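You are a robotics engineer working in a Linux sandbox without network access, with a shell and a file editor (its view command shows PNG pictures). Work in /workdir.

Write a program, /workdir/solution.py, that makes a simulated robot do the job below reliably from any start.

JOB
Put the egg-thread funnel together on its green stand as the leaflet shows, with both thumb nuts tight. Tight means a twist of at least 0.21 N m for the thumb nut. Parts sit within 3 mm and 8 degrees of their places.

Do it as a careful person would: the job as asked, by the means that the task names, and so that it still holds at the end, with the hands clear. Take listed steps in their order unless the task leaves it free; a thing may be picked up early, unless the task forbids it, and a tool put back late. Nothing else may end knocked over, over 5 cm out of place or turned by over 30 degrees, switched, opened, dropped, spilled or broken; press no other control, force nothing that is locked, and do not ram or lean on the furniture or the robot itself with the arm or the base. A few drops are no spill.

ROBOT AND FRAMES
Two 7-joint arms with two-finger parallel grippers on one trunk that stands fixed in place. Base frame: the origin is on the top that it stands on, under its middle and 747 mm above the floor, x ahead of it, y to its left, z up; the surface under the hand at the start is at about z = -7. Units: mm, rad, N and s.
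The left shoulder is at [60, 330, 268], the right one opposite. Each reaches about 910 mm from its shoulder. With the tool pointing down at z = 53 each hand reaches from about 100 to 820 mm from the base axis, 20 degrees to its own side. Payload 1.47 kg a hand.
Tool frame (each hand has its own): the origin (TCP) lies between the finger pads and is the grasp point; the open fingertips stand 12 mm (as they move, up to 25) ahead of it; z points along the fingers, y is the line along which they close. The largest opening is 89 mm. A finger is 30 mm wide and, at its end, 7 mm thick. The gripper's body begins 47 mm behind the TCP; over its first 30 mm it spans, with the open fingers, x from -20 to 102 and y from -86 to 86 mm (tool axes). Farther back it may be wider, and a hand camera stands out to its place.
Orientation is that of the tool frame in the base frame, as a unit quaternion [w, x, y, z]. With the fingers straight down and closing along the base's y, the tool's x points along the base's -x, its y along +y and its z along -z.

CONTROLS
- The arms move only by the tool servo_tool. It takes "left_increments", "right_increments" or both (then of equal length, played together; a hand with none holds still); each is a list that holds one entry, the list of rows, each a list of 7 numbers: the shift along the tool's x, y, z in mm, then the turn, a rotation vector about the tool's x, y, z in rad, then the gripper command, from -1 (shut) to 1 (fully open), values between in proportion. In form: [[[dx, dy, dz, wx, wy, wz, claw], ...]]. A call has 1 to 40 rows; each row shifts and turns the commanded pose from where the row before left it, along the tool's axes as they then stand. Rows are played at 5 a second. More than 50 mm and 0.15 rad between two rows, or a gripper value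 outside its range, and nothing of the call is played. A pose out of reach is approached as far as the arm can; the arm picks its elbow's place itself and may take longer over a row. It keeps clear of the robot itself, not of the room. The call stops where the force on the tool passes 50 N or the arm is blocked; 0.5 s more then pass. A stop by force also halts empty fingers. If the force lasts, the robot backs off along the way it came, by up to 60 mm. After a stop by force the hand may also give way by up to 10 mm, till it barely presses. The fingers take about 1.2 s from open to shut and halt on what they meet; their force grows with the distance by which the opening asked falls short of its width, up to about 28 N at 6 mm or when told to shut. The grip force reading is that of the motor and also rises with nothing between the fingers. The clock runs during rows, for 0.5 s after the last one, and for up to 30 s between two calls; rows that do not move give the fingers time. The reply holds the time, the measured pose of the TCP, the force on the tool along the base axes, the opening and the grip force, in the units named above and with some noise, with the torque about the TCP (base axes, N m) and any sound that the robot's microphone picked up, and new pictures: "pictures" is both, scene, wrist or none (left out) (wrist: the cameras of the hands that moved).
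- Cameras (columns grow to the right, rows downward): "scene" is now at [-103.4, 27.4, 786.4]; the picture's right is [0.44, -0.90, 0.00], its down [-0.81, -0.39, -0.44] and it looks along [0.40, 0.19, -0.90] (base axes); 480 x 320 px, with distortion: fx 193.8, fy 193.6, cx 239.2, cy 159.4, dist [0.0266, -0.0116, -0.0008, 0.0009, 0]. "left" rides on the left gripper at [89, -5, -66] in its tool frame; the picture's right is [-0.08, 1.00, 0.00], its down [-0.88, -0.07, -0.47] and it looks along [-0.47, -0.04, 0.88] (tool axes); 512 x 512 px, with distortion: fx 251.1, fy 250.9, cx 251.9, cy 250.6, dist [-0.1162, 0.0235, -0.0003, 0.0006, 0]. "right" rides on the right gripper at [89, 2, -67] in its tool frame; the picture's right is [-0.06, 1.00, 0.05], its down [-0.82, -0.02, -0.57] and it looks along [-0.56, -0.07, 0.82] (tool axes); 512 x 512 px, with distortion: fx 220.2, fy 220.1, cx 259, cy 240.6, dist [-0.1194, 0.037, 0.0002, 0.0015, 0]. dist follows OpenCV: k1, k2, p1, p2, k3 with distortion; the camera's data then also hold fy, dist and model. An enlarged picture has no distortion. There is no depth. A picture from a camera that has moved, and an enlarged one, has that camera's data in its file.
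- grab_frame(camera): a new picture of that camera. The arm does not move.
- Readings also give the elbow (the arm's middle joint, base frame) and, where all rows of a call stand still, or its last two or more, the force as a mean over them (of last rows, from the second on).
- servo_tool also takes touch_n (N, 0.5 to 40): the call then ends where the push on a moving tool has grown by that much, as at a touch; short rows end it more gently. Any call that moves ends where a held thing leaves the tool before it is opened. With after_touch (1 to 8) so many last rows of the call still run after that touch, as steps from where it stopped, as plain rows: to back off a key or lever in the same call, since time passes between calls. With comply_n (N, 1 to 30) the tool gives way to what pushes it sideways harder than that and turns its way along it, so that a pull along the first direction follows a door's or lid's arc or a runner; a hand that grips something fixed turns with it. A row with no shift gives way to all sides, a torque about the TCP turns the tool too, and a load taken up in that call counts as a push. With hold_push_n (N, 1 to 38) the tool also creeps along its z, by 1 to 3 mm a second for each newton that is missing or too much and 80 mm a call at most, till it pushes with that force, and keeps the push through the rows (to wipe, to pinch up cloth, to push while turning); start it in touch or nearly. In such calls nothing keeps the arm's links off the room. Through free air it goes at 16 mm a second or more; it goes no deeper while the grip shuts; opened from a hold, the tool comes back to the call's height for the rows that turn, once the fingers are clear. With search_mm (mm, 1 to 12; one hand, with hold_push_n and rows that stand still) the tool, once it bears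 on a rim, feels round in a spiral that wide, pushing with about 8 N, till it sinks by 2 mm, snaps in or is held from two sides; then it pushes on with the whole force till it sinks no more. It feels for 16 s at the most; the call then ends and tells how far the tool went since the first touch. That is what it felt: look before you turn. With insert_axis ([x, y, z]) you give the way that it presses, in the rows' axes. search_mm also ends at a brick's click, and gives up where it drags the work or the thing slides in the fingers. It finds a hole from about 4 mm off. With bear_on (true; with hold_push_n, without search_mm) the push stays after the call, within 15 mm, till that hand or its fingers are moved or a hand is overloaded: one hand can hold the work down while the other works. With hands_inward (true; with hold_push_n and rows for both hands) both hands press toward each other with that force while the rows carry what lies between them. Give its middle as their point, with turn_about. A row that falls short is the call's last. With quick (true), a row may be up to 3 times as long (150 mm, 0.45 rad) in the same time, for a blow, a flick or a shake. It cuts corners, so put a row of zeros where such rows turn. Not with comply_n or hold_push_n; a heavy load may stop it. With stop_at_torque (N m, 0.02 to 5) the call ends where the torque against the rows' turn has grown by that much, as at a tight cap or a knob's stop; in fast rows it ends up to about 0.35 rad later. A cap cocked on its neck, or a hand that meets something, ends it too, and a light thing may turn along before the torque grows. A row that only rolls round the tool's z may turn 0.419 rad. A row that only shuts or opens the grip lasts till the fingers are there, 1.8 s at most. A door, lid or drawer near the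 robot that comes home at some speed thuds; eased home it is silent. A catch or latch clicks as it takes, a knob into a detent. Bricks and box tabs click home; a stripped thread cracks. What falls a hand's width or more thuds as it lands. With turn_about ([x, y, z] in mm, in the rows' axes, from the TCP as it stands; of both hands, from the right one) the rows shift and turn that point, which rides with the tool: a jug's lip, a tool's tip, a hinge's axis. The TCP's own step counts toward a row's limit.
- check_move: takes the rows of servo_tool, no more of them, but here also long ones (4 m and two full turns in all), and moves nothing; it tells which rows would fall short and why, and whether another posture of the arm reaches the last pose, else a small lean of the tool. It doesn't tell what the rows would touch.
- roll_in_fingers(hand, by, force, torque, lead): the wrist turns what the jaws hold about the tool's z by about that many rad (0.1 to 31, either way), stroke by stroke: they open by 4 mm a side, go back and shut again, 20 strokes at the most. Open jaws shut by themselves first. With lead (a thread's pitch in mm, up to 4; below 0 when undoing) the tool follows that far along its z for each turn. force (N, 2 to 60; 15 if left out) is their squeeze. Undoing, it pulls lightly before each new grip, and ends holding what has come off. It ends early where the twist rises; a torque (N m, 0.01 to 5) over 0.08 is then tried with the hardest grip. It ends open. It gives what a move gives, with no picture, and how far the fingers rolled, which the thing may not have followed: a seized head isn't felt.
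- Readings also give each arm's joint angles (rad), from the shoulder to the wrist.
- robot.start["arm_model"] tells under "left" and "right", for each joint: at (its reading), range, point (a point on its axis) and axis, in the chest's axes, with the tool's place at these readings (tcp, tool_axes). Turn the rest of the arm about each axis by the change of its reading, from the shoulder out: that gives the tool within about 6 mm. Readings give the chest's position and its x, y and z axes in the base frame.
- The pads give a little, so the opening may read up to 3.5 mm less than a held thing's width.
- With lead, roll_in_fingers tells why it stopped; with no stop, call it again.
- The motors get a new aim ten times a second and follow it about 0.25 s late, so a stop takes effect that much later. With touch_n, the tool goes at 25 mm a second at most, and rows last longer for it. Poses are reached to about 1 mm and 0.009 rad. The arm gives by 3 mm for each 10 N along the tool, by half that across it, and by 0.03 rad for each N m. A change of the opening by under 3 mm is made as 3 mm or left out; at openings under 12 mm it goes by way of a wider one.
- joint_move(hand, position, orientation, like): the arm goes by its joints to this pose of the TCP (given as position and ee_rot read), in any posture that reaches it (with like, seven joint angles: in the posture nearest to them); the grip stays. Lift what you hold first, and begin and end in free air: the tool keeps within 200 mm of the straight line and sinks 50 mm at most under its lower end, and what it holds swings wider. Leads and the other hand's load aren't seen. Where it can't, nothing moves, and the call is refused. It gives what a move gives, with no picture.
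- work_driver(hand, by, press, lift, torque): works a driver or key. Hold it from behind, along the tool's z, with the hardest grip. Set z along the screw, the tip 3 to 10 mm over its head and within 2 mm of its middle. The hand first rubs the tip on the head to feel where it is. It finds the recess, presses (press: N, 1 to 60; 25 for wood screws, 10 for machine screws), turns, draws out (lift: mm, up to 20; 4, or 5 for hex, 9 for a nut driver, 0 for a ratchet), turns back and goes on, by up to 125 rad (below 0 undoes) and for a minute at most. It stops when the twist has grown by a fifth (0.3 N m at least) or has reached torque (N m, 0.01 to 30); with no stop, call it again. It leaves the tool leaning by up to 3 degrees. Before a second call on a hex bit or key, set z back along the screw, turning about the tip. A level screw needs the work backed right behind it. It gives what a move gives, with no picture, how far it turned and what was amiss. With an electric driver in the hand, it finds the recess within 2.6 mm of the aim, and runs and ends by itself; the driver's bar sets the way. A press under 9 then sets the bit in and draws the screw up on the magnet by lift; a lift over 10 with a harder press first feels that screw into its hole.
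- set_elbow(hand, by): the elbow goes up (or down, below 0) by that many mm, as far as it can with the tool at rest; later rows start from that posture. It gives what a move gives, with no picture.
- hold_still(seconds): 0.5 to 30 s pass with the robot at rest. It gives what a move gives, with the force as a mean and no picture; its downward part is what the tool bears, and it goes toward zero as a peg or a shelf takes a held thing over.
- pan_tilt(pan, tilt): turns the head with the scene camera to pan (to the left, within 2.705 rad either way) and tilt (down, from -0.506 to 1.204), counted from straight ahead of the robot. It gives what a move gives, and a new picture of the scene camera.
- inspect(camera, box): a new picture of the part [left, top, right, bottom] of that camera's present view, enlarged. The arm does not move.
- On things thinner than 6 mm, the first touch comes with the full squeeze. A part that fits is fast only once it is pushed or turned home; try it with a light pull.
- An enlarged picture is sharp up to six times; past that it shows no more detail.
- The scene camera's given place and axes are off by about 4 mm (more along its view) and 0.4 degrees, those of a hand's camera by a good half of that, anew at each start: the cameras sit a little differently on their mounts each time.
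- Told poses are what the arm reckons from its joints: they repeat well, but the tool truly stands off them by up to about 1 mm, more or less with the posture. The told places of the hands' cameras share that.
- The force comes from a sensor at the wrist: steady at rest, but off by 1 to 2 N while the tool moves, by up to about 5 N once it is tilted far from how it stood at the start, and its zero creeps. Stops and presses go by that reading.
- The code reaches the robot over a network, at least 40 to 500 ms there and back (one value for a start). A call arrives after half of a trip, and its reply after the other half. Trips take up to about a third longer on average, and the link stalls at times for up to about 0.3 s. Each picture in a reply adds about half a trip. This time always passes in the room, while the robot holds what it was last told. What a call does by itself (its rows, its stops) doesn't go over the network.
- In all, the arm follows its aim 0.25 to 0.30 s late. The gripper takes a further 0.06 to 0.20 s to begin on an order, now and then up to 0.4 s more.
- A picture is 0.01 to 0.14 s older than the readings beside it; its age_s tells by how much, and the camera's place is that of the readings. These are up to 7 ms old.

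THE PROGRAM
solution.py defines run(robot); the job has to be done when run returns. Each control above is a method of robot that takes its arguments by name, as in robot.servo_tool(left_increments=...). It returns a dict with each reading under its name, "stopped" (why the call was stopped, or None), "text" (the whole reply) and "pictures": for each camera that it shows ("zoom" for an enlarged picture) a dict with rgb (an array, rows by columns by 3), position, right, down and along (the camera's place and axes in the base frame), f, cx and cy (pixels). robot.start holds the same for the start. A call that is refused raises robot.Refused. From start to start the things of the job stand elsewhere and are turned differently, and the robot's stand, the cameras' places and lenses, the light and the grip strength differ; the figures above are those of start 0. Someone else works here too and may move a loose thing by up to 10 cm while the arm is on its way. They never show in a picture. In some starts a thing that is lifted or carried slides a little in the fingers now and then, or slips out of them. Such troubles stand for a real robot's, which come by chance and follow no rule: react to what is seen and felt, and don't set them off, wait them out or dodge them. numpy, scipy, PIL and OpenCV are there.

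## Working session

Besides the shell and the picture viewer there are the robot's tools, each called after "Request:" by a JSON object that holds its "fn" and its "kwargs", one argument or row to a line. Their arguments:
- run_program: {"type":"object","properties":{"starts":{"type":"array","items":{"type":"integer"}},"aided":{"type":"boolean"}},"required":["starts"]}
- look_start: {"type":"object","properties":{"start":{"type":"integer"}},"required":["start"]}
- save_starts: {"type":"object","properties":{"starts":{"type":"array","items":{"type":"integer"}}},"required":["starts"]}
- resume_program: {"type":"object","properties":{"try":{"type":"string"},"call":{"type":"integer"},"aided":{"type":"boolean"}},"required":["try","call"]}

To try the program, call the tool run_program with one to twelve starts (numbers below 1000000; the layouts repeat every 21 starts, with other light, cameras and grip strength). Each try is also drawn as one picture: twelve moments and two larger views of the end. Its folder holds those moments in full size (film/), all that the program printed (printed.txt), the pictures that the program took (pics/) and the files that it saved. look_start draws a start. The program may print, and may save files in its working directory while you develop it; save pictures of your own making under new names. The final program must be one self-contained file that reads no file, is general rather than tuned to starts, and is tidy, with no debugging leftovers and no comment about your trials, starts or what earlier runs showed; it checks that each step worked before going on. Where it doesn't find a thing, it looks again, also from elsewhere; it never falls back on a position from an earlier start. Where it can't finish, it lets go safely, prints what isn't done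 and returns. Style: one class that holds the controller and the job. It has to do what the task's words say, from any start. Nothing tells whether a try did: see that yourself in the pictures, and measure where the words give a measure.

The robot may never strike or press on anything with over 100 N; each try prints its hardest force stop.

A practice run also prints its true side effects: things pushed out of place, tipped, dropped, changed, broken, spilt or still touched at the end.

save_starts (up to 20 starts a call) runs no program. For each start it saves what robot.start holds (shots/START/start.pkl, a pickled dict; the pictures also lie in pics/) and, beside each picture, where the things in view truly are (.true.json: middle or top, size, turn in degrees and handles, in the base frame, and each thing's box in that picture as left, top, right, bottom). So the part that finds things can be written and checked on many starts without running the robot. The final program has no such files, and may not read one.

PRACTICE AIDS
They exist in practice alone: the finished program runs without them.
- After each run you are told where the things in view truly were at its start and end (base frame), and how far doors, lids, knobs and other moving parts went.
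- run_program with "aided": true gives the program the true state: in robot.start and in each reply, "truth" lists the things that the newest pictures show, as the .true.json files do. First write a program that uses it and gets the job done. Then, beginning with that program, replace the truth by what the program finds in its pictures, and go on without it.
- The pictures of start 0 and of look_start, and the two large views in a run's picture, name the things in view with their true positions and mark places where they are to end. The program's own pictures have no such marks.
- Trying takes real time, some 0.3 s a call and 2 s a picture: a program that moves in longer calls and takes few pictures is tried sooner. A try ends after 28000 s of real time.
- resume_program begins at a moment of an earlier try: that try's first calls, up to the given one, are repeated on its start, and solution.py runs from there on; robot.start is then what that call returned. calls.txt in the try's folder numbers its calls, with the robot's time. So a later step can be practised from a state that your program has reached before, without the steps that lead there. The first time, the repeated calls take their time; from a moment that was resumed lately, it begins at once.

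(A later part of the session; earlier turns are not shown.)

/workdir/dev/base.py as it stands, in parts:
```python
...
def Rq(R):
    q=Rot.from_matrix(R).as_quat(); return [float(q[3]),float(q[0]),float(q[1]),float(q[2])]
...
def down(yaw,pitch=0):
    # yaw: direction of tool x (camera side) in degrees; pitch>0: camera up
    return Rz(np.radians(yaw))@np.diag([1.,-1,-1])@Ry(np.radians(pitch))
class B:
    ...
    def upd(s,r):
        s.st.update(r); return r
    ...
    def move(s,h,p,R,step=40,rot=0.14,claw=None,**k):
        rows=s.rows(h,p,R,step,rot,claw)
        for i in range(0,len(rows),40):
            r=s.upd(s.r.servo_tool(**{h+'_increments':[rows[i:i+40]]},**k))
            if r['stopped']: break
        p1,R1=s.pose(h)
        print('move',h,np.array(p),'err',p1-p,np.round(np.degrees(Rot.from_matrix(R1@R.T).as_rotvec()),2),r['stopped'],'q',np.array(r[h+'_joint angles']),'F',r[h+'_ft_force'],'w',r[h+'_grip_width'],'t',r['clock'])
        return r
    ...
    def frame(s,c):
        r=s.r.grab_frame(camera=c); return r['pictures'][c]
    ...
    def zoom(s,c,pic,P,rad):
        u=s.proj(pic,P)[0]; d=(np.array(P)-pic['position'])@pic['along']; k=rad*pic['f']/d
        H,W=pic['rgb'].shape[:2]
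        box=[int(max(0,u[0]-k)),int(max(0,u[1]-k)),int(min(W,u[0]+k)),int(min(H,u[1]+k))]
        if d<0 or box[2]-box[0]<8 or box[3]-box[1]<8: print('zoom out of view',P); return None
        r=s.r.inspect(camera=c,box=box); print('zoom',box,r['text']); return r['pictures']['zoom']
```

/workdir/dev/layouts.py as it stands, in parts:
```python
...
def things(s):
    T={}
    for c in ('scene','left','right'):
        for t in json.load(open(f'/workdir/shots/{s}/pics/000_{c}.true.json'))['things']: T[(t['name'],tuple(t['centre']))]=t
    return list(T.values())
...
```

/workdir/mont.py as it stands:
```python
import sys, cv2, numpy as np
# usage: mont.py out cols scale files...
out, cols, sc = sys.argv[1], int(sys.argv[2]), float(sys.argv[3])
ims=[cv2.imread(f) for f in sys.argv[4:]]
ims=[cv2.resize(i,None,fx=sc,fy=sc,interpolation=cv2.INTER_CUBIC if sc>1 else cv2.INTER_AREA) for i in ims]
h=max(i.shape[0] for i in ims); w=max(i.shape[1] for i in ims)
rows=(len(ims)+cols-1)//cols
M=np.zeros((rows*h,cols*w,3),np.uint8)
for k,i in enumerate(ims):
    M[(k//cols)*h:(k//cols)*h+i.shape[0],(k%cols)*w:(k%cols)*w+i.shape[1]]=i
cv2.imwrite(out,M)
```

Request:
{"fn": "run_program", "kwargs": {
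  "starts": [1],
  "aided": true
}}

```text
start 1: the program ran to its end; ended at 48 s after 50 calls; force stops 0; side effects: none; picture: runs/007_start1/film.png
truly, at the start (base frame, mm): drip pan middle [277.0, -186.0, 9.0], turned -91.0 degrees; spout plate middle [207.0, 446.0, 18.0], turned 91.0 degrees; gasket middle [318.0, 419.0, 16.0], turned 98.0 degrees; copper funnel middle [473.0, 347.0, 26.0], turned -82.0 degrees; brass spout middle [376.0, 142.0, 1.0], turned -24.0 degrees; brass spout middle [448.0, -43.0, 1.0], turned 125.0 degrees; brass spout middle [421.0, 135.0, 1.0], turned -20.0 degrees; brass spout middle [438.0, -293.0, 1.0], turned -135.0 degrees; brass spout middle [171.0, -200.0, 21.0], turned 96.0 degrees; yolk sieve middle [351.0, -98.0, 14.0], turned -89.0 degrees; funnel lid middle [348.0, -252.0, 12.0], turned -103.0 degrees; thumb nut middle [252.0, -298.0, 6.0], turned -120.0 degrees; thumb nut middle [180.0, -331.0, 6.0], turned -28.0 degrees; funnel stand middle [266.0, 102.0, 55.0], turned -98.0 degrees; leaflet middle [614.0, -40.0, 128.0], turned -103.0 degrees; plate rest middle [271.0, 426.0, 5.0], turned -96.0 degrees
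truly, at the end (base frame, mm): drip pan middle [277.0, -186.0, 9.0], turned -91.0 degrees; spout plate middle [207.0, 446.0, 18.0], turned 91.0 degrees; gasket middle [318.0, 419.0, 16.0], turned 98.0 degrees; copper funnel middle [473.0, 347.0, 26.0], turned -82.0 degrees; brass spout middle [376.0, 142.0, 1.0], turned -24.0 degrees; brass spout middle [448.0, -43.0, 1.0], turned 125.0 degrees; brass spout middle [421.0, 135.0, 1.0], turned -20.0 degrees; brass spout middle [438.0, -293.0, 1.0], turned -135.0 degrees; brass spout middle [171.0, -200.0, 21.0], turned 96.0 degrees; yolk sieve middle [351.0, -98.0, 14.0], turned -89.0 degrees; funnel lid middle [348.0, -252.0, 12.0], turned -103.0 degrees; thumb nut middle [252.0, -298.0, 6.0], turned -120.0 degrees; thumb nut middle [180.0, -331.0, 6.0], turned -28.0 degrees; spout rack middle [141.0, -180.0, 14.0], turned -94.0 degrees; funnel stand middle [266.0, 102.0, 55.0], turned -98.0 degrees; plate rest middle [271.0, 426.0, 5.0], turned -96.0 degrees
t [120 150 330] err [-1.2  1.5  0. ] [ 0.32 -0.17 -0.31] None q [ 2.68 -1.87 -0.36  2.58 -0.65  1.97 -2.92] F [-0.5, 0.6, 1.3] w 88.8 t 31.5
move left [330 100 330] err [-152.   37.    0.] [-9.08 16.74 42.55] None q [ 3.06 -1.94 -0.31  2.36 -0.79  2.34 -3.06] F [-0.9, 0.2, 1.1] w 88.8 t 32.8
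move left [360 100 160] err [-182.    38.1  169. ] [-9.19 16.5  42.66] None q [ 3.06 -1.94 -0.31  2.36 -0.79  2.34 -3.06] F [-0.9, 0.2, 1.0] w 88.8 t 33.6
zoom [160, 0, 508, 200] 1.26 times; it has an f, cx and cy of its own
zoom [157, 0, 381, 27] 2.07 times; it has an f, cx and cy of its own
zoom [362, 101, 411, 150] 9.37 times; it has an f, cx and cy of its own
zoom [323, 51, 397, 125] 5.97 times; it has an f, cx and cy of its own
move left [360 100 250] err [-182.    37.9   79. ] [-8.72 16.02 42.65] None q [ 3.06 -1.93 -0.32  2.36 -0.78  2.34 -3.06] F [-0.6, 0.2, 1.1] w 88.8 t 35.0
move left [400 560 250] err [-170.1 -325.    60.8] [-11.84   7.39 -13.16] None q [ 2.9  -2.02 -0.17  2.33 -0.61  2.56 -3.06] F [-0.8, 0.1, 0.8] w 88.8 t 36.4
move left [400 560  90] err [-169.1 -322.1  221. ] [-11.84   7.39 -13.16] None q [ 2.89 -2.02 -0.17  2.33 -0.6   2.57 -3.07] F [-0.5, 0.1, 0.9] w 88.8 t 37.2
zoom [0, 0, 335, 111] 1.22 times; it has an f, cx and cy of its own
zoom [116, 0, 512, 142] 1.10 times; it has an f, cx and cy of its own
zoom [317, 0, 512, 460] 0.94 times; it has an f, cx and cy of its own
move right [ 400 -430  350] err [0.3 0.  0.1] [ 0.14 -0.21 -0.1 ] None q [-2.1   0.82  2.3   2.05 -0.58  1.68  1.36] F [0.5, -0.1, 0.1] w 88.8 t 39.9
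move right [ 380 -400   45] err [-0.3 -0.5 -0.7] [-0.1   0.06  0.16] None q [-1.94  0.75  1.6   2.67 -1.09  0.88  1.61] F [-0.5, -0.3, 0.1] w 88.8 t 42.3
zoom [277, 370, 342, 435] 6.44 times; it has an f, cx and cy of its own
zoom [122, 327, 281, 486] 2.77 times; it has an f, cx and cy of its own
zoom [90, 394, 212, 512] 3.74 times; it has an f, cx and cy of its own
zoom [161, 366, 308, 512] 3.03 times; it has an f, cx and cy of its own
zoom out of view [614, -40, 128]
move right [ 380 -400  200] err [-0.1 -0.4  0. ] [-0.21 -0.14  0.1 ] None q [-2.18  0.91  2.16  2.51 -0.74  1.33  1.48] F [0.2, -0.1, 0.0] w 88.8 t 44.4
move right [ 200 -250  120] err [-0.1  0.7  0.7] [ 0.   -0.11 -0.11] None q [-2.33  1.31  2.77  3.16 -0.38  1.3   0.82] F [0.1, 0.2, 0.3] w 88.8 t 47.2
zoom [273, 135, 350, 212] 6.13 times; it has an f, cx and cy of its own
zoom [152, 223, 241, 312] 5.52 times; it has an f, cx and cy of its own
45.33496069908142
```

```bash
cd /workdir/runs/007_start1; head -22 printed.txt | cut -c1-200; ls pics | grep png | tr '\n' ' '; cd pics; python3 /workdir/mont.py /tmp/a.png 4 0.9 007_left.png 008_zoom.png 011_zoom.png 016_zoom.png 021_left.png 022_zoom.png 024_left.png 042_zoom.png 043_zoom.png 044_zoom.png 049_zoom.png 050_zoom.png
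```

```text
move left [450 213 350] err [-0.7 -0.6  0. ] [-0.11  0.    0.  ] None q [ 1.64 -0.58 -0.99  1.92 -0.48  1.57 -2.41] F [0.1, -0.1, -0.1] w 88.8 t 1.0
move right [ 550 -330  350] err [0.3 0.  0.2] [-0.   -0.11  0.  ] None q [-1.22  0.77  1.81  1.59 -0.75  1.73 -2.6 ] F [0.1, -0.1, -0.3] w 88.8 t 2.0
move right [ 330 -130  300] err [-0.3 -0.6 -0.3] [-0.23 -0.23 -0.11] None q [-1.39  0.79  2.35  2.26 -0.53  1.51 -1.97] F [0.0, -0.3, 0.0] w 88.8 t 4.2
move left [330 200 330] err [-0.3  1.1 -0.5] [-0.   -0.11  0.11] None q [ 1.46 -0.86 -0.64  2.27 -0.47  1.62 -2.16] F [-0.1, -0.3, 0.2] w 88.8 t 5.6
move left [330 200 330] err [ 0.  -1.4 -0.2] [-0.16  0.   -0.49] None q [ 2.39 -1.55 -0.64  2.15 -0.93  2.29 -3.06] F [-0.3, -0.1, -0.2] w 88.8 t 8.6
move left [330 200 380] err [ -0.2  -0.3 -12.2] [13.75  0.22  0.08] None q [ 2.45 -2.02 -0.33  2.29 -1.01  2.13 -3.06] F [0.3, 0.6, 1.3] w 88.8 t 10.4
zoom [121, 240, 353, 471] 2.04 times; it has an f, cx and cy of its own
move right [ 330 -130  300] err [ 0.3 -0.3  0.7] [-0.08  0.08 -0.16] None q [-1.77  0.6   2.58  2.28 -0.31  1.4  -0.62] F [0.1, -0.1, -0.5] w 88.8 t 13.6
zoom [133, 232, 381, 480] 1.90 times; it has an f, cx and cy of its own
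move right [ 330 -130  300] err [ 0.2  0.5 -0.9] [0.11 0.11 0.23] None q [-1.97  0.54  2.72  2.29 -0.22  1.36  0.85] F [-0.1, -0.4, -0.2] w 88.8 t 16.8
grip right -0.4 26.4 0.0 [-0.1, -0.4, -0.1] 18.4
move right [ 330 -130  300] err [ 0.3 -0.2  0.5] [ 0.08 -0.08 -0.16] None q [-1.95  0.55  2.71  2.29 -0.23  1.36  2.43] F [0.1, -0.2, 0.0] w 26.4 t 21.4
zoom [142, 240, 373, 471] 2.06 times; it has an f, cx and cy of its own
grip right 1 88.8 0.2 [0.0, 0.1, 0.1] 23.4
move right [ 330 -130  300] err [0.8 0.2 0.5] [0.23 0.11 0.11] None q [-1.58  0.68  2.45  2.27 -0.41  1.44  1.05] F [0.0, 0.2, 0.1] w 88.8 t 26.5
move right [ 400 -430  350] err [-0.6 -0.3  1.2] [0. 0. 0.] None q [-1.87  1.03  2.28  2.02 -0.74  1.85  0.48] F [-0.1, 0.5, -0.1] w 88.8 t 28.7
move left [330 200 330] err [-0.2 -0.4 38. ] [-1.06  0.59 44.62] None q [ 2.47 -2.02 -0.31  2.28 -1.01  2.15 -3.06] F [0.0, 0.4, 1.2] w 88.8 t 29.5
zoom [0, 1, 215, 421] 0.99 times; it has an f, cx and cy of its own
move left [120 150 330] err [-1.2  1.5  0. ] [ 0.32 -0.17 -0.31] None q [ 2.68 -1.87 -0.36  2.58 -0.65  1.97 -2.92] F [-0.5, 0.6, 1.3] w 88.8 t 31.5
move left [330 100 330] err [-152.   37.    0.] [-9.08 16.74 42.55] None q [ 3.06 -1.94 -0.31  2.36 -0.79  2.34 -3.06] F [-0.9, 0.2, 1.1] w 88.8 t 32.8
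move left [360 100 160] err [-182.    38.1  169. ] [-9.19 16.5  42.66] None q [ 3.06 -1.94 -0.31  2.36 -0.79  2.34 -3.06] F [-0.9, 0.2, 1.0] w 88.8 t 33.6
zoom [160, 0, 508, 200] 1.26 times; it has an f, cx and cy of its own
000_left.png 000_right.png 000_scene.png 008_left.png 009_zoom.png 012_left.png 013_zoom.png 018_left.png 019_zoom.png 025_left.png 026_zoom.png 029_left.png 032_left.png 033_zoom.png 034_zoom.png 035_zoom.png 036_zoom.png 041_left.png 042_zoom.png 043_zoom.png 044_zoom.png 048_right.png 049_zoom.png 050_zoom.png 051_zoom.png 052_zoom.png 055_right.png 056_zoom.png 058_zoom.png [ WARN:0@0.008] global loadsave.cpp:275 findDecoder imread_('007_left.png'): can't open/read file: check file path/integrity
[ WARN:0@0.008] global loadsave.cpp:275 findDecoder imread_('008_zoom.png'): can't open/read file: check file path/integrity
[ WARN:0@0.008] global loadsave.cpp:275 findDecoder imread_('011_zoom.png'): can't open/read file: check file path/integrity
[ WARN:0@0.008] global loadsave.cpp:275 findDecoder imread_('016_zoom.png'): can't open/read file: check file path/integrity
[ WARN:0@0.008] global loadsave.cpp:275 findDecoder imread_('021_left.png'): can't open/read file: check file path/integrity
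[ WARN:0@0.008] global loadsave.cpp:275 findDecoder imread_('022_zoom.png'): can't open/read file: check file path/integrity
[ WARN:0@0.008] global loadsave.cpp:275 findDecoder imread_('024_left.png'): can't open/read file: check file path/integrity
Traceback (most recent call last):
  File "/workdir/mont.py", line 5, in <module>
    ims=[cv2.resize(i,None,fx=sc,fy=sc,interpolation=cv2.INTER_CUBIC if sc>1 else cv2.INTER_AREA) for i in ims]
         ~~~~~~~~~~^^^^^^^^^^^^^^^^^^^^^^^^^^^^^^^^^^^^^^^^^^^^^^^^^^^^^^^^^^^^^^^^^^^^^^^^^^^^^^
cv2.error: OpenCV(4.12.0) /io/opencv/modules/imgproc/src/resize.cpp:4208: error: (-215:Assertion failed) !ssize.empty() in function 'resize'
```

```bash
cd /workdir/runs/007_start1/pics; python3 /workdir/mont.py /tmp/a.png 4 0.9 008_left.png 009_zoom.png 013_zoom.png 019_zoom.png 029_left.png 032_left.png 048_right.png 049_zoom.png 050_zoom.png 051_zoom.png 056_zoom.png 058_zoom.png
```

```text
(no output)
```

View /tmp/a.png

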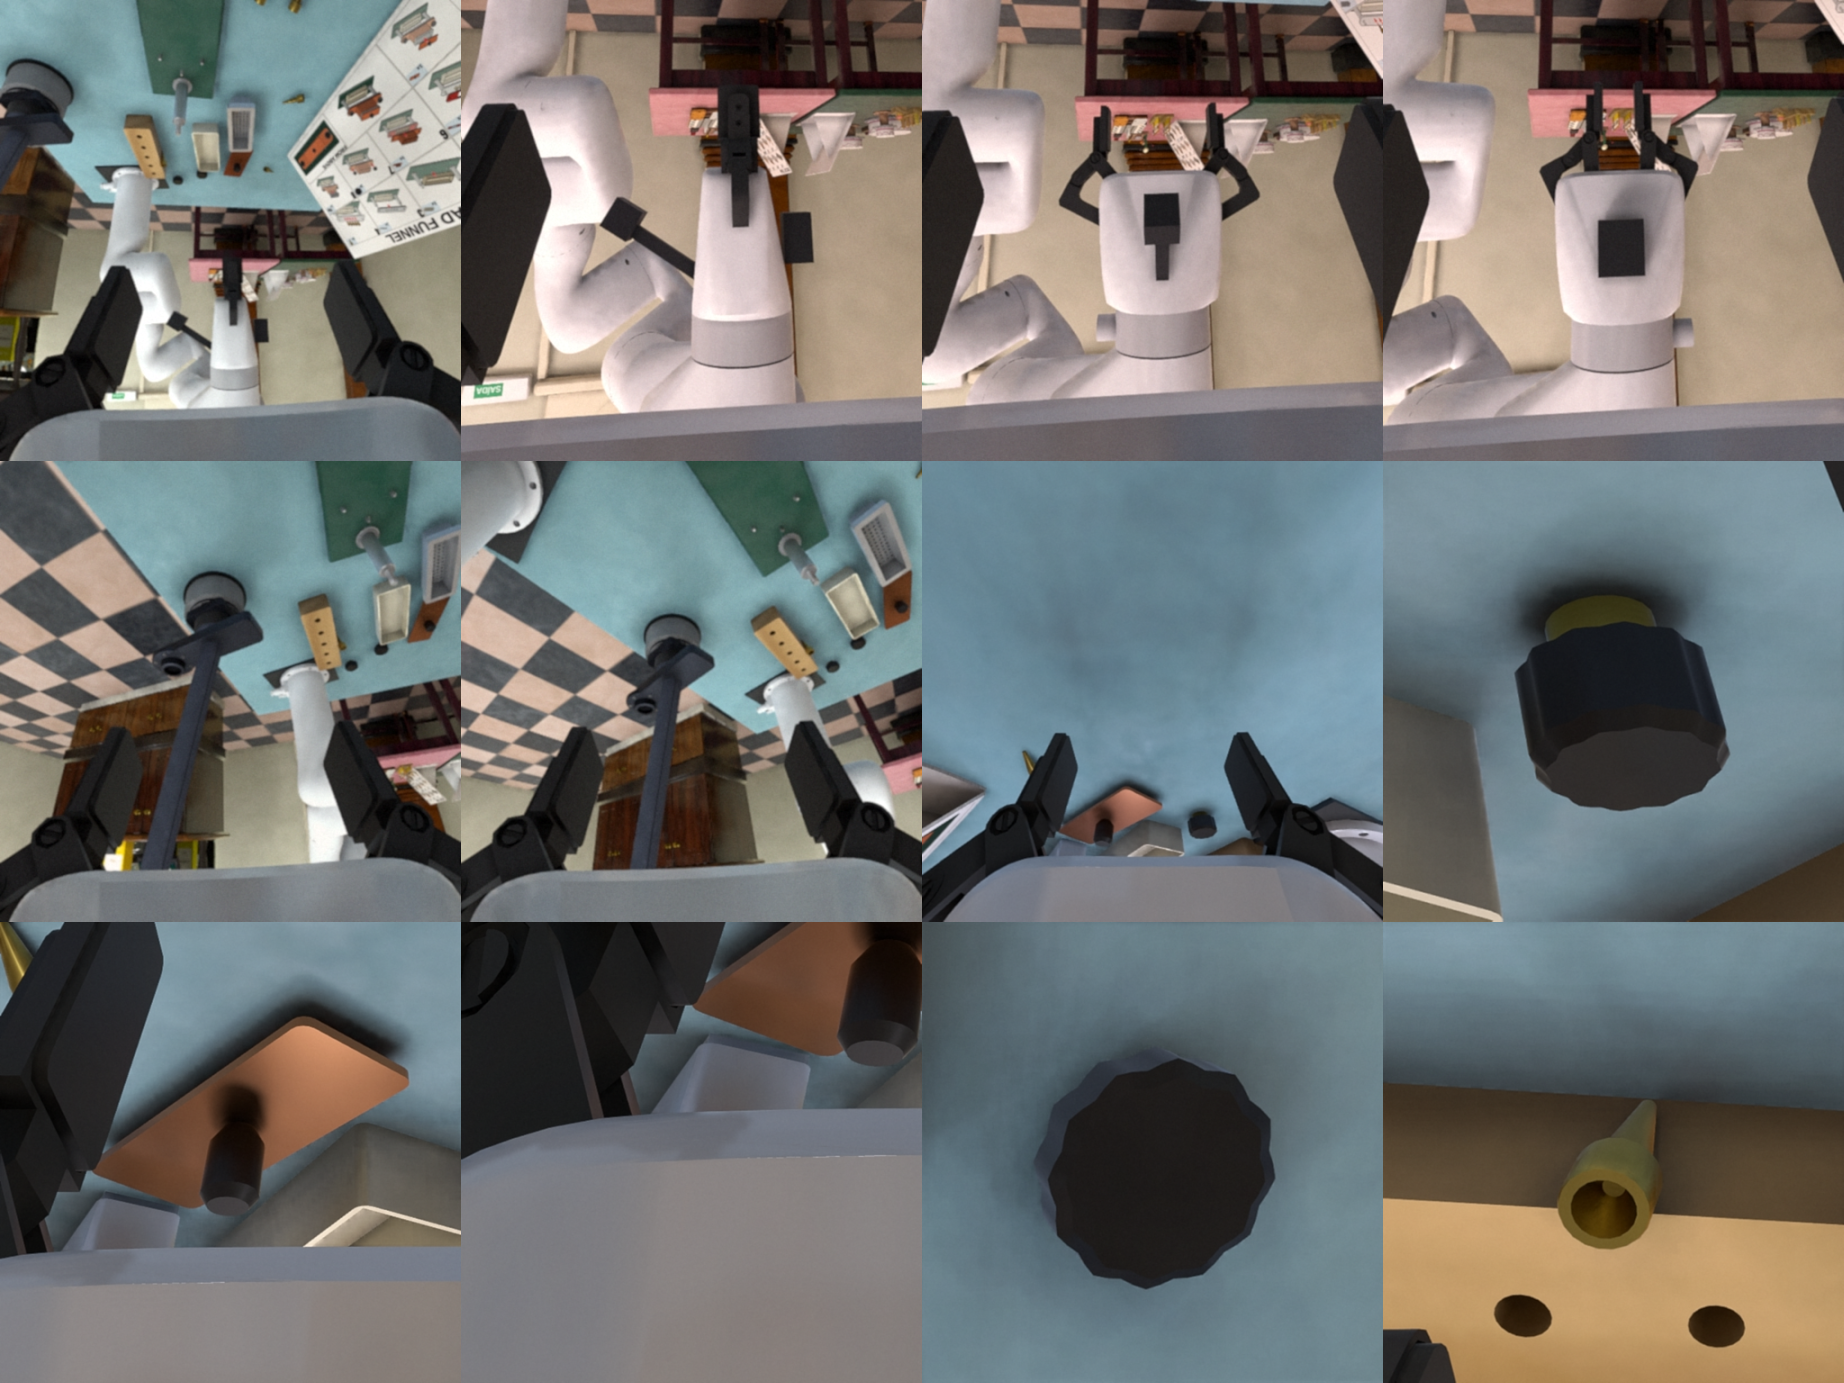

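```bash
cd /workdir
cat > dev/kin.py <<'E'
import numpy as np
def unit(v): return v/np.maximum(np.linalg.norm(v,axis=-1,keepdims=True),1e-9)
def dot(a,b): return np.sum(a*b,axis=-1)
def wrap(a): return (a+np.pi)%(2*np.pi)-np.pi
def twist(before,axis,after): return np.arctan2(dot(np.cross(axis,before),after),dot(before,after))
def arm_geometry(model,chest):
    P=np.array(model['point'])+chest; A=unit(np.array(model['axis'])); tool=np.array(model['tool_axes']); tcp=np.array(model['tcp'])+chest
    ax=np.vstack([[1,0,0],A,tool[0]])
    g=dict(shoulder=P[0],first=A[0],zero=np.array(model['at'])-twist(ax[:-2],ax[1:-1],ax[2:]),range=np.array(model['range']))
    g['upper']=np.array([A[2],np.cross(A[2],A[3])])@(P[3]-P[0])
    g['fore']=np.array([A[4],np.cross(A[4],A[3])])@(P[4]-P[3])
    g['hand']=np.array([A[6],np.cross(A[6],A[5])])@(tcp-P[4])
    g['sign']=np.sign(A[6]@tool[2])
    return g
if __name__=='__main__':
    import pickle
    np.set_printoptions(precision=3,suppress=True,linewidth=200)
    for s in (0,1,10):
        st=pickle.load(open(f'/workdir/shots/{s}/start.pkl','rb'))
        for h in ('left','right'):
            g=arm_geometry(st['arm_model'][h],np.array([0,0,268.])); g['zero']=wrap(g['zero']); g.pop('range'); print(h,g)
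E
python3 dev/kin.py
```

```text
left {'shoulder': array([ 60., 330., 268.]), 'first': array([ 0.,  0., -1.]), 'zero': array([ 1.571,  0.   , -0.   ,  0.   , -0.   ,  0.   ,  1.571]), 'upper': array([-293.043,   52.482]), 'fore': array([-342.514,  -77.484]), 'hand': array([-246.743,  -75.999]), 'sign': np.float64(-1.0)}
right {'shoulder': array([  60., -330.,  268.]), 'first': array([0., 0., 1.]), 'zero': array([-1.571, -0.   ,  0.   ,  0.   , -0.   ,  0.   , -1.571]), 'upper': array([293.081, -52.498]), 'fore': array([342.527,  77.491]), 'hand': array([246.783,  76.016]), 'sign': np.float64(1.0)}
left {'shoulder': array([ 60., 330., 268.]), 'first': array([ 0.,  0., -1.]), 'zero': array([ 1.571, -0.   , -0.   ,  0.   , -0.   , -0.   ,  1.571]), 'upper': array([-292.993,   52.54 ]), 'fore': array([-342.419,  -77.548]), 'hand': array([-246.836,  -76.027]), 'sign': np.float64(-1.0)}
right {'shoulder': array([  60., -330.,  268.]), 'first': array([0., 0., 1.]), 'zero': array([-1.571, -0.   , -0.   , -0.   , -0.   , -0.   , -1.571]), 'upper': array([293.054, -52.519]), 'fore': array([342.539,  77.462]), 'hand': array([246.72 ,  75.988]), 'sign': np.float64(1.0)}
left {'shoulder': array([ 60., 330., 268.]), 'first': array([ 0.,  0., -1.]), 'zero': array([ 1.571,  0.   , -0.   , -0.   ,  0.   , -0.   ,  1.571]), 'upper': array([-293.019,   52.491]), 'fore': array([-342.526,  -77.535]), 'hand': array([-246.779,  -76.014]), 'sign': np.float64(-1.0)}
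right {'shoulder': array([  60., -330.,  268.]), 'first': array([0., 0., 1.]), 'zero': array([-1.571, -0.   , -0.   ,  0.   , -0.   , -0.   , -1.571]), 'upper': array([293.003, -52.533]), 'fore': array([342.45 ,  77.542]), 'hand': array([246.776,  76.004]), 'sign': np.float64(1.0)}
```

```bash
cd /workdir; cat > dev/kin.py <<'E'
import numpy as np
def unit(v): return v/np.maximum(np.linalg.norm(v,axis=-1,keepdims=True),1e-9)
def dot(a,b): return np.sum(a*b,axis=-1)
def wrap(a): return (a+np.pi)%(2*np.pi)-np.pi
def cross(a,b):
    return np.stack([a[...,1]*b[...,2]-a[...,2]*b[...,1],a[...,2]*b[...,0]-a[...,0]*b[...,2],a[...,0]*b[...,1]-a[...,1]*b[...,0]],-1)
def twist(before,axis,after): return np.arctan2(dot(cross(axis,before),after),dot(before,after))
def spin(v,axis,a): return np.cos(a)[...,None]*v+np.sin(a)[...,None]*cross(axis,v)
def arm_geometry(model,chest):
    P=np.array(model['point'])+chest; A=unit(np.array(model['axis'])); tool=np.array(model['tool_axes']); tcp=np.array(model['tcp'])+chest
    ax=np.vstack([[1,0,0],A,tool[0]])
    g=dict(shoulder=P[0],first=A[0],zero=np.array(model['at'])-twist(ax[:-2],ax[1:-1],ax[2:]),range=np.array(model['range']))
    g['upper']=np.array([A[2],cross(A[2],A[3])])@(P[3]-P[0])
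    g['fore']=np.array([A[4],cross(A[4],A[3])])@(P[4]-P[3])
    g['hand']=np.array([A[6],cross(A[6],A[5])])@(tcp-P[4])
    g['sign']=np.sign(A[6]@tool[2])
    q=np.zeros((200,7)); q[:,3]=np.linspace(0.42,g['range'][3,1],200)
    a,E,W,_=forward(g,q)
    d=W-g['shoulder']; u=unit(d); v=cross(a[4],u)
    g['table']=np.array([np.linalg.norm(d,axis=1),dot(a[3],u),dot(a[3],v),dot(a[5],u),dot(a[5],v)])[:,::-1]
    return g
def forward(g,q):
    q=np.atleast_2d(q); th=q-g['zero']
    a=[np.tile([1.,0,0],(len(q),1)),np.tile(g['first'],(len(q),1))]
    for i in range(7): a.append(spin(a[i],a[i+1],th[:,i]))
    E=g['shoulder']+g['upper'][0]*a[3]+g['upper'][1]*cross(a[3],a[4])
    W=E+g['fore'][0]*a[5]+g['fore'][1]*cross(a[5],a[4])
    T=np.tile(np.eye(4),(len(q),1,1)); z=g['sign']*a[7]
    T[:,:3,0],T[:,:3,1],T[:,:3,2]=a[8],cross(z,a[8]),z
    T[:,:3,3]=W+g['hand'][0]*a[7]+g['hand'][1]*cross(a[7],a[6])
    return a,E,W,T
def inverse(g,T,n=90):
    q7=np.linspace(*g['range'][6],n)
    a8,a7=np.tile(T[:3,0],(n,1)),np.tile(g['sign']*T[:3,2],(n,1))
    a6=spin(a8,a7,g['zero'][6]-q7)
    d=T[:3,3]-g['hand'][0]*a7-g['hand'][1]*cross(a7,a6)-g['shoulder']
    r=np.linalg.norm(d,axis=1); u=unit(d); tb=g['table']
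    ga,de,al,be=(np.interp(r,tb[0],t) for t in tb[1:])
    side=a6-dot(a6,u)[:,None]*u
    c=-al*dot(u,a6)/(be*np.linalg.norm(side,axis=1)+1e-9)
    ok=(r>tb[0,0])&(r<tb[0,-1])&(np.abs(c)<1)
    out=[]
    for s in (1,-1):
        v=spin(unit(side),u,s*np.arccos(np.clip(c,-1,1)))
        a3=ga[:,None]*u+de[:,None]*v; a5=al[:,None]*u+be[:,None]*v; a1=np.tile(g['first'],(n,1))
        for t in (1,-1):
            ax=np.stack([np.tile([1.,0,0],(n,1)),a1,t*unit(cross(a1,a3)),a3,cross(u,v),a5,a6,a7,a8],1)[ok]
            q=twist(ax[:,:-2],ax[:,1:-1],ax[:,2:])+g['zero']; mid=g['range'].mean(1)
            out.append(wrap(q-mid)+mid)
    q=np.vstack(out)
    return q[np.all((q>g['range'][:,0])&(q<g['range'][:,1]),1)]
if __name__=='__main__':
    import pickle,time
    from scipy.spatial.transform import Rotation as Rot
    np.set_printoptions(precision=3,suppress=True,linewidth=200)
    for s in (0,1,10):
        st=pickle.load(open(f'/workdir/shots/{s}/start.pkl','rb'))
        for h in ('left','right'):
            g=arm_geometry(st['arm_model'][h],np.array([0,0,268.]))
            q=np.array(st[h+'_joint angles']); a,E,W,T=forward(g,q)
            t=time.time();Q=inverse(g,T[0]); t=time.time()-t
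            print(h,T[0,:3,3]-st[h+'_position'],E-st[h+'_elbow'],len(Q),np.abs(forward(g,Q)[3]-T).max(),np.abs(Q-q).max(1).min(),t,g['table'][0,[0,1,-2,-1]])
E
python3 dev/kin.py
```

```text
left [ 0.046 -0.021  0.135] [[-0.365 -0.229 -0.037]] 113 0.003078531849439514 0.03955185511602943 0.0008444786071777344 [133.987 138.002 648.781 648.841]
right [-0.224  0.469  0.689] [[0.29  0.293 0.033]] 70 0.003177204773237463 0.10397386825934213 0.0005652904510498047 [133.992 138.007 648.835 648.895]
left [-0.119 -0.096 -0.538] [[ 0.557  0.676 -0.216]] 103 0.0029444332984098764 0.00908608375627451 0.0006077289581298828 [134.072 138.087 648.666 648.725]
right [-0.094  0.482  0.117] [[ 0.072 -0.142 -0.141]] 104 0.0030501901477464344 0.06005190456309584 0.0005478858947753906 [133.973 137.988 648.817 648.878]
left [-0.365  0.554 -0.81 ] [[ 0.3   -0.306  0.136]] 71 0.002921917433695853 0.038643425278450105 0.0005519390106201172 [134.021 138.035 648.782 648.842]
right [ 0.453 -0.276 -0.434] [[ 0.37  -0.042 -0.469]] 105 0.0030443692133417244 0.0749264775334133 0.0005710124969482422 [134.064 138.079 648.703 648.763]
```

```bash
cd /workdir; cat > dev/util.py <<'E'
import json,numpy as np,cv2,pickle
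np.set_printoptions(precision=2,suppress=True,linewidth=200)
def load(path):
    d=json.load(open(path.replace('.png','.json')))
    p={k:(np.array(v,float) if isinstance(v,list) else v) for k,v in d.items()}
    p['rgb']=cv2.imread(path)[:,:,::-1].copy(); return p
def proj(pic,P):
    P=np.atleast_2d(P)-pic['position']
    x,y,z=P@pic['right'],P@pic['down'],P@pic['along']
    x,y=x/z,y/z
    if 'dist' in pic:
        k1,k2,p1,p2,k3=pic['dist']; r2=x*x+y*y; g=1+k1*r2+k2*r2*r2
        x,y=x*g+2*p1*x*y+p2*(r2+2*x*x),y*g+p1*(r2+2*y*y)+2*p2*x*y
    return np.c_[pic['f']*x+pic['cx'],pic.get('fy',pic['f'])*y+pic['cy']],z
def ray(pic,uv):
    uv=np.atleast_2d(uv).astype(float)
    K=np.array([[pic['f'],0,pic['cx']],[0,pic.get('fy',pic['f']),pic['cy']],[0,0,1]])
    n=cv2.undistortPointsIter(uv[:,None],K,np.array(pic.get('dist',np.zeros(5))),None,None,(3,30,1e-6))[:,0]
    return n[:,:1]*pic['right']+n[:,1:]*pic['down']+pic['along']
def onz(pic,uv,z):
    d=ray(pic,uv); return pic['position']+d*((z-pic['position'][2])/d[:,2:])
def ball(im,pic,c,r,sc=1,col=(0,0,255)):
    v=c-pic['position']; d=np.linalg.norm(v); v=v/d
    if d<=r or v@pic['along']<0.3: return
    a=np.cross(v,[0.3,0.5,1]); a/=np.linalg.norm(a); b=np.cross(v,a); t=np.linspace(0,2*np.pi,30)[:,None]
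    u,z=proj(pic,c+r/np.sqrt(1-(r/d)**2)*(np.cos(t)*a+np.sin(t)*b))
    if z.min()>0: cv2.polylines(im,[np.round((u+.5)*sc-.5).astype(np.int32)],True,col,1,cv2.LINE_AA)
E
cat > dev/t1.py <<'E'
import sys; sys.path.insert(0,'/workdir/dev')
from util import *; from kin import *
def links(g,q):
    a,E,W,T=forward(g,q); S=g['shoulder']+0*E; s=g['sign']; z=np.array([0,0,1.])
    up=s*a[3]; fo=s*a[5]; tz=s*a[7]; F=T[:,:3,3]-150*tz
    return [(S-260*z,50),(S-200*z,48),(S-140*z,48),(S-70*z,50),(S,52),(S+45*a[2],52),(S+85*a[2],50),(S+85*a[2]+60*up,48),(S+50*a[2]+120*up,48),(S+180*up,48),(S+235*up,48),
     (E,50),(E-40*a[4],48),(E-80*a[4],46),(W-290*fo-75*a[4]+0.5*(E-(W-342.5*fo)),46),(W-230*fo-40*a[4],45),(W-170*fo,43),(W-110*fo+15*a[6],43),(W-55*fo+45*a[6],42),(W+55*a[6],42),(W,42),
     (F-97*tz,44),(F-50*tz,42),(F-5*tz,40)]
ims=[]
for s in (0,3,15,18):
    st=pickle.load(open(f'/workdir/shots/{s}/start.pkl','rb')); pic=st['pictures']['scene']
    im=cv2.resize(pic['rgb'][:,:,::-1],None,fx=2,fy=2,interpolation=cv2.INTER_CUBIC)
    for h in ('left','right'):
        g=arm_geometry(st['arm_model'][h],np.array([0,0,268.]))
        for c,r in links(g,np.array(st[h+'_joint angles'])): ball(im,pic,c[0],r,2)
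    ims.append(im)
cv2.imwrite('/tmp/a.png',np.vstack([np.hstack(ims[:2]),np.hstack(ims[2:])]))
E
python3 dev/t1.py
```

```text
(no output)
```

View /tmp/a.png

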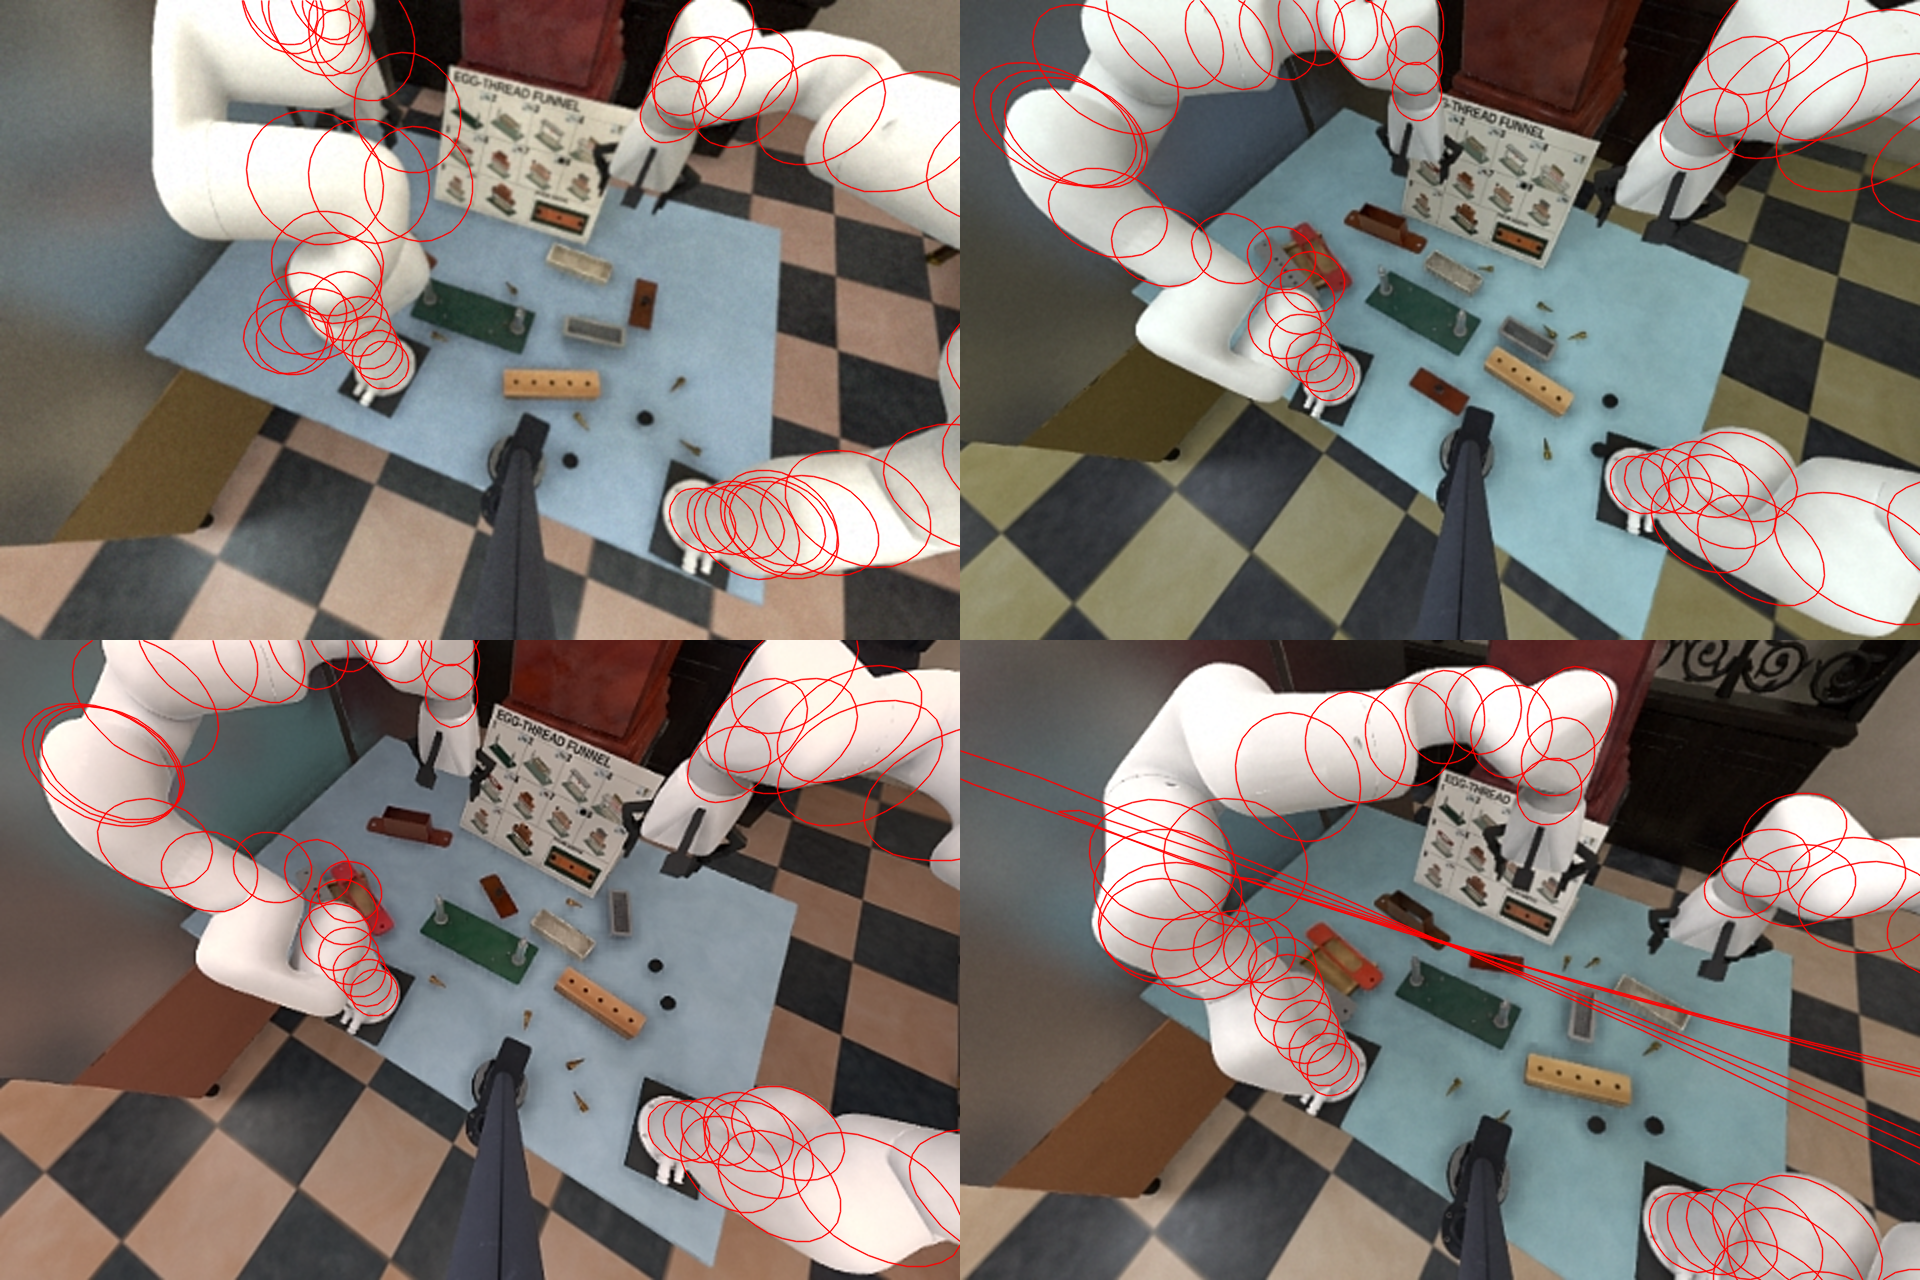

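```bash
cd /workdir; cat >> dev/base.py <<'E'
    def geo(s,h): return arm_geometry(s.r.start['arm_model'][h],np.array([0,0,268.]))
    def jm(s,h,p,R,q7=None):
        g=s.geo(h); T=np.eye(4); T[:3,:3]=R; T[:3,3]=p
        Q=inverse(g,T,240); a,E,W,_=forward(g,Q)
        m=np.minimum(Q-g['range'][:,0],g['range'][:,1]-Q)
        c=Q[:,2]**2+0.3*Q[:,4]**2+10*(np.maximum(0.3-m,0)**2).sum(1)
        q=Q[np.argmin(c)]
        return s.jq(h,q)
    def jq(s,h,q):
        T=forward(s.geo(h),np.array(q,float))[3][0]; t=time.time(); c=s.st['clock']
        try: r=s.upd(s.r.joint_move(hand=h,position=T[:3,3].tolist(),orientation=Rq(T[:3,:3]),like=list(map(float,q))))
        except s.r.Refused as e: print('refused',h,T[:3,3],np.array(q),e); return
        print('jm',h,T[:3,3],np.array(q),'dq',np.array(r[h+'_joint angles'])-q,'dp',np.array(r[h+'_position'])-T[:3,3],r['stopped'],'sim %.1f real %.1f'%(r['clock']-c,time.time()-t))
        return r
E
cat > dev/e3.py <<'E'
import pickle
def run(robot):
    b=B(robot); log={}
    def fr(c):
        p=b.frame(c); log[len(log)]=(c,p,dict((k,v) for k,v in b.st.items() if k not in('pictures','truth'))); return p
    b.move('left',[450,213,400],down(180)); b.move('right',[550,-330,400],down(180))
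    r=b.jm('left',[400,330,400],down(90)); print(r and r['text'])
    b.jm('right',[400,-330,400],down(-90))
    b.upd(robot.pan_tilt(pan=0.9,tilt=0.8)); fr('scene')
    b.upd(robot.pan_tilt(pan=-0.9,tilt=0.8)); fr('scene')
    b.jm('left',[400,400,400],down(90,-40)); fr('left')
    b.jm('right',[400,-330,200],down(0,0)); fr('left')
    b.jm('right',[400,-330,400],down(-90,-40)); b.jm('left',[400,330,300],down(0)); fr('right')
    b.jm('right',[-150,-550,400],down(-135))
    b.jm('left',[360,100,300],down(0))
    b.jm('left',[360,100,160],down(0,0))
    p=b.frame('left'); b.zoom('left',p,[266,102,60],150); b.zoom('left',p,[280,201,60],70); b.zoom('left',p,[252,3,100],25);b.zoom('left',p,[252,3,5],45)
    b.jm('left',[360,100,250],down(0,0))
    b.jm('left',[266,102,200],down(82,0)); p=b.frame('left'); b.zoom('left',p,[266,102,30],150)
    b.jm('left',[266,102,200],down(-98,0)); p=b.frame('left'); b.zoom('left',p,[266,102,30],150)
    b.jm('left',[400,560,250],down(60,0))
    b.jm('left',[400,560,90],down(60,0))
    p=b.frame('left'); b.zoom('left',p,[270,440,10],130); b.zoom('left',p,[473,347,30],100); b.zoom('left',p,[614,-40,128],260)
    b.jm('left',[400,560,250],down(60,0))
    b.jm('left',[207,446,150],down(91,0)); p=b.frame('left'); b.zoom('left',p,[207,446,20],140)
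    b.jm('left',[318,419,150],down(98,0)); p=b.frame('left'); b.zoom('left',p,[318,419,20],140)
    b.jm('left',[473,347,190],down(98,0)); p=b.frame('left'); b.zoom('left',p,[473,347,20],140)
    b.jm('left',[400,400,350],down(90,0))
    b.jm('left',[-150,550,400],down(135))
    b.upd(robot.pan_tilt(pan=0,tilt=1.1)); fr('scene')
    pickle.dump(log,open('e3.pkl','wb'))
E
(cat dev/base.py; sed '/^if __name__/,$d' dev/kin.py; cat dev/e3.py) > solution.py
```

```text
(no output)
```

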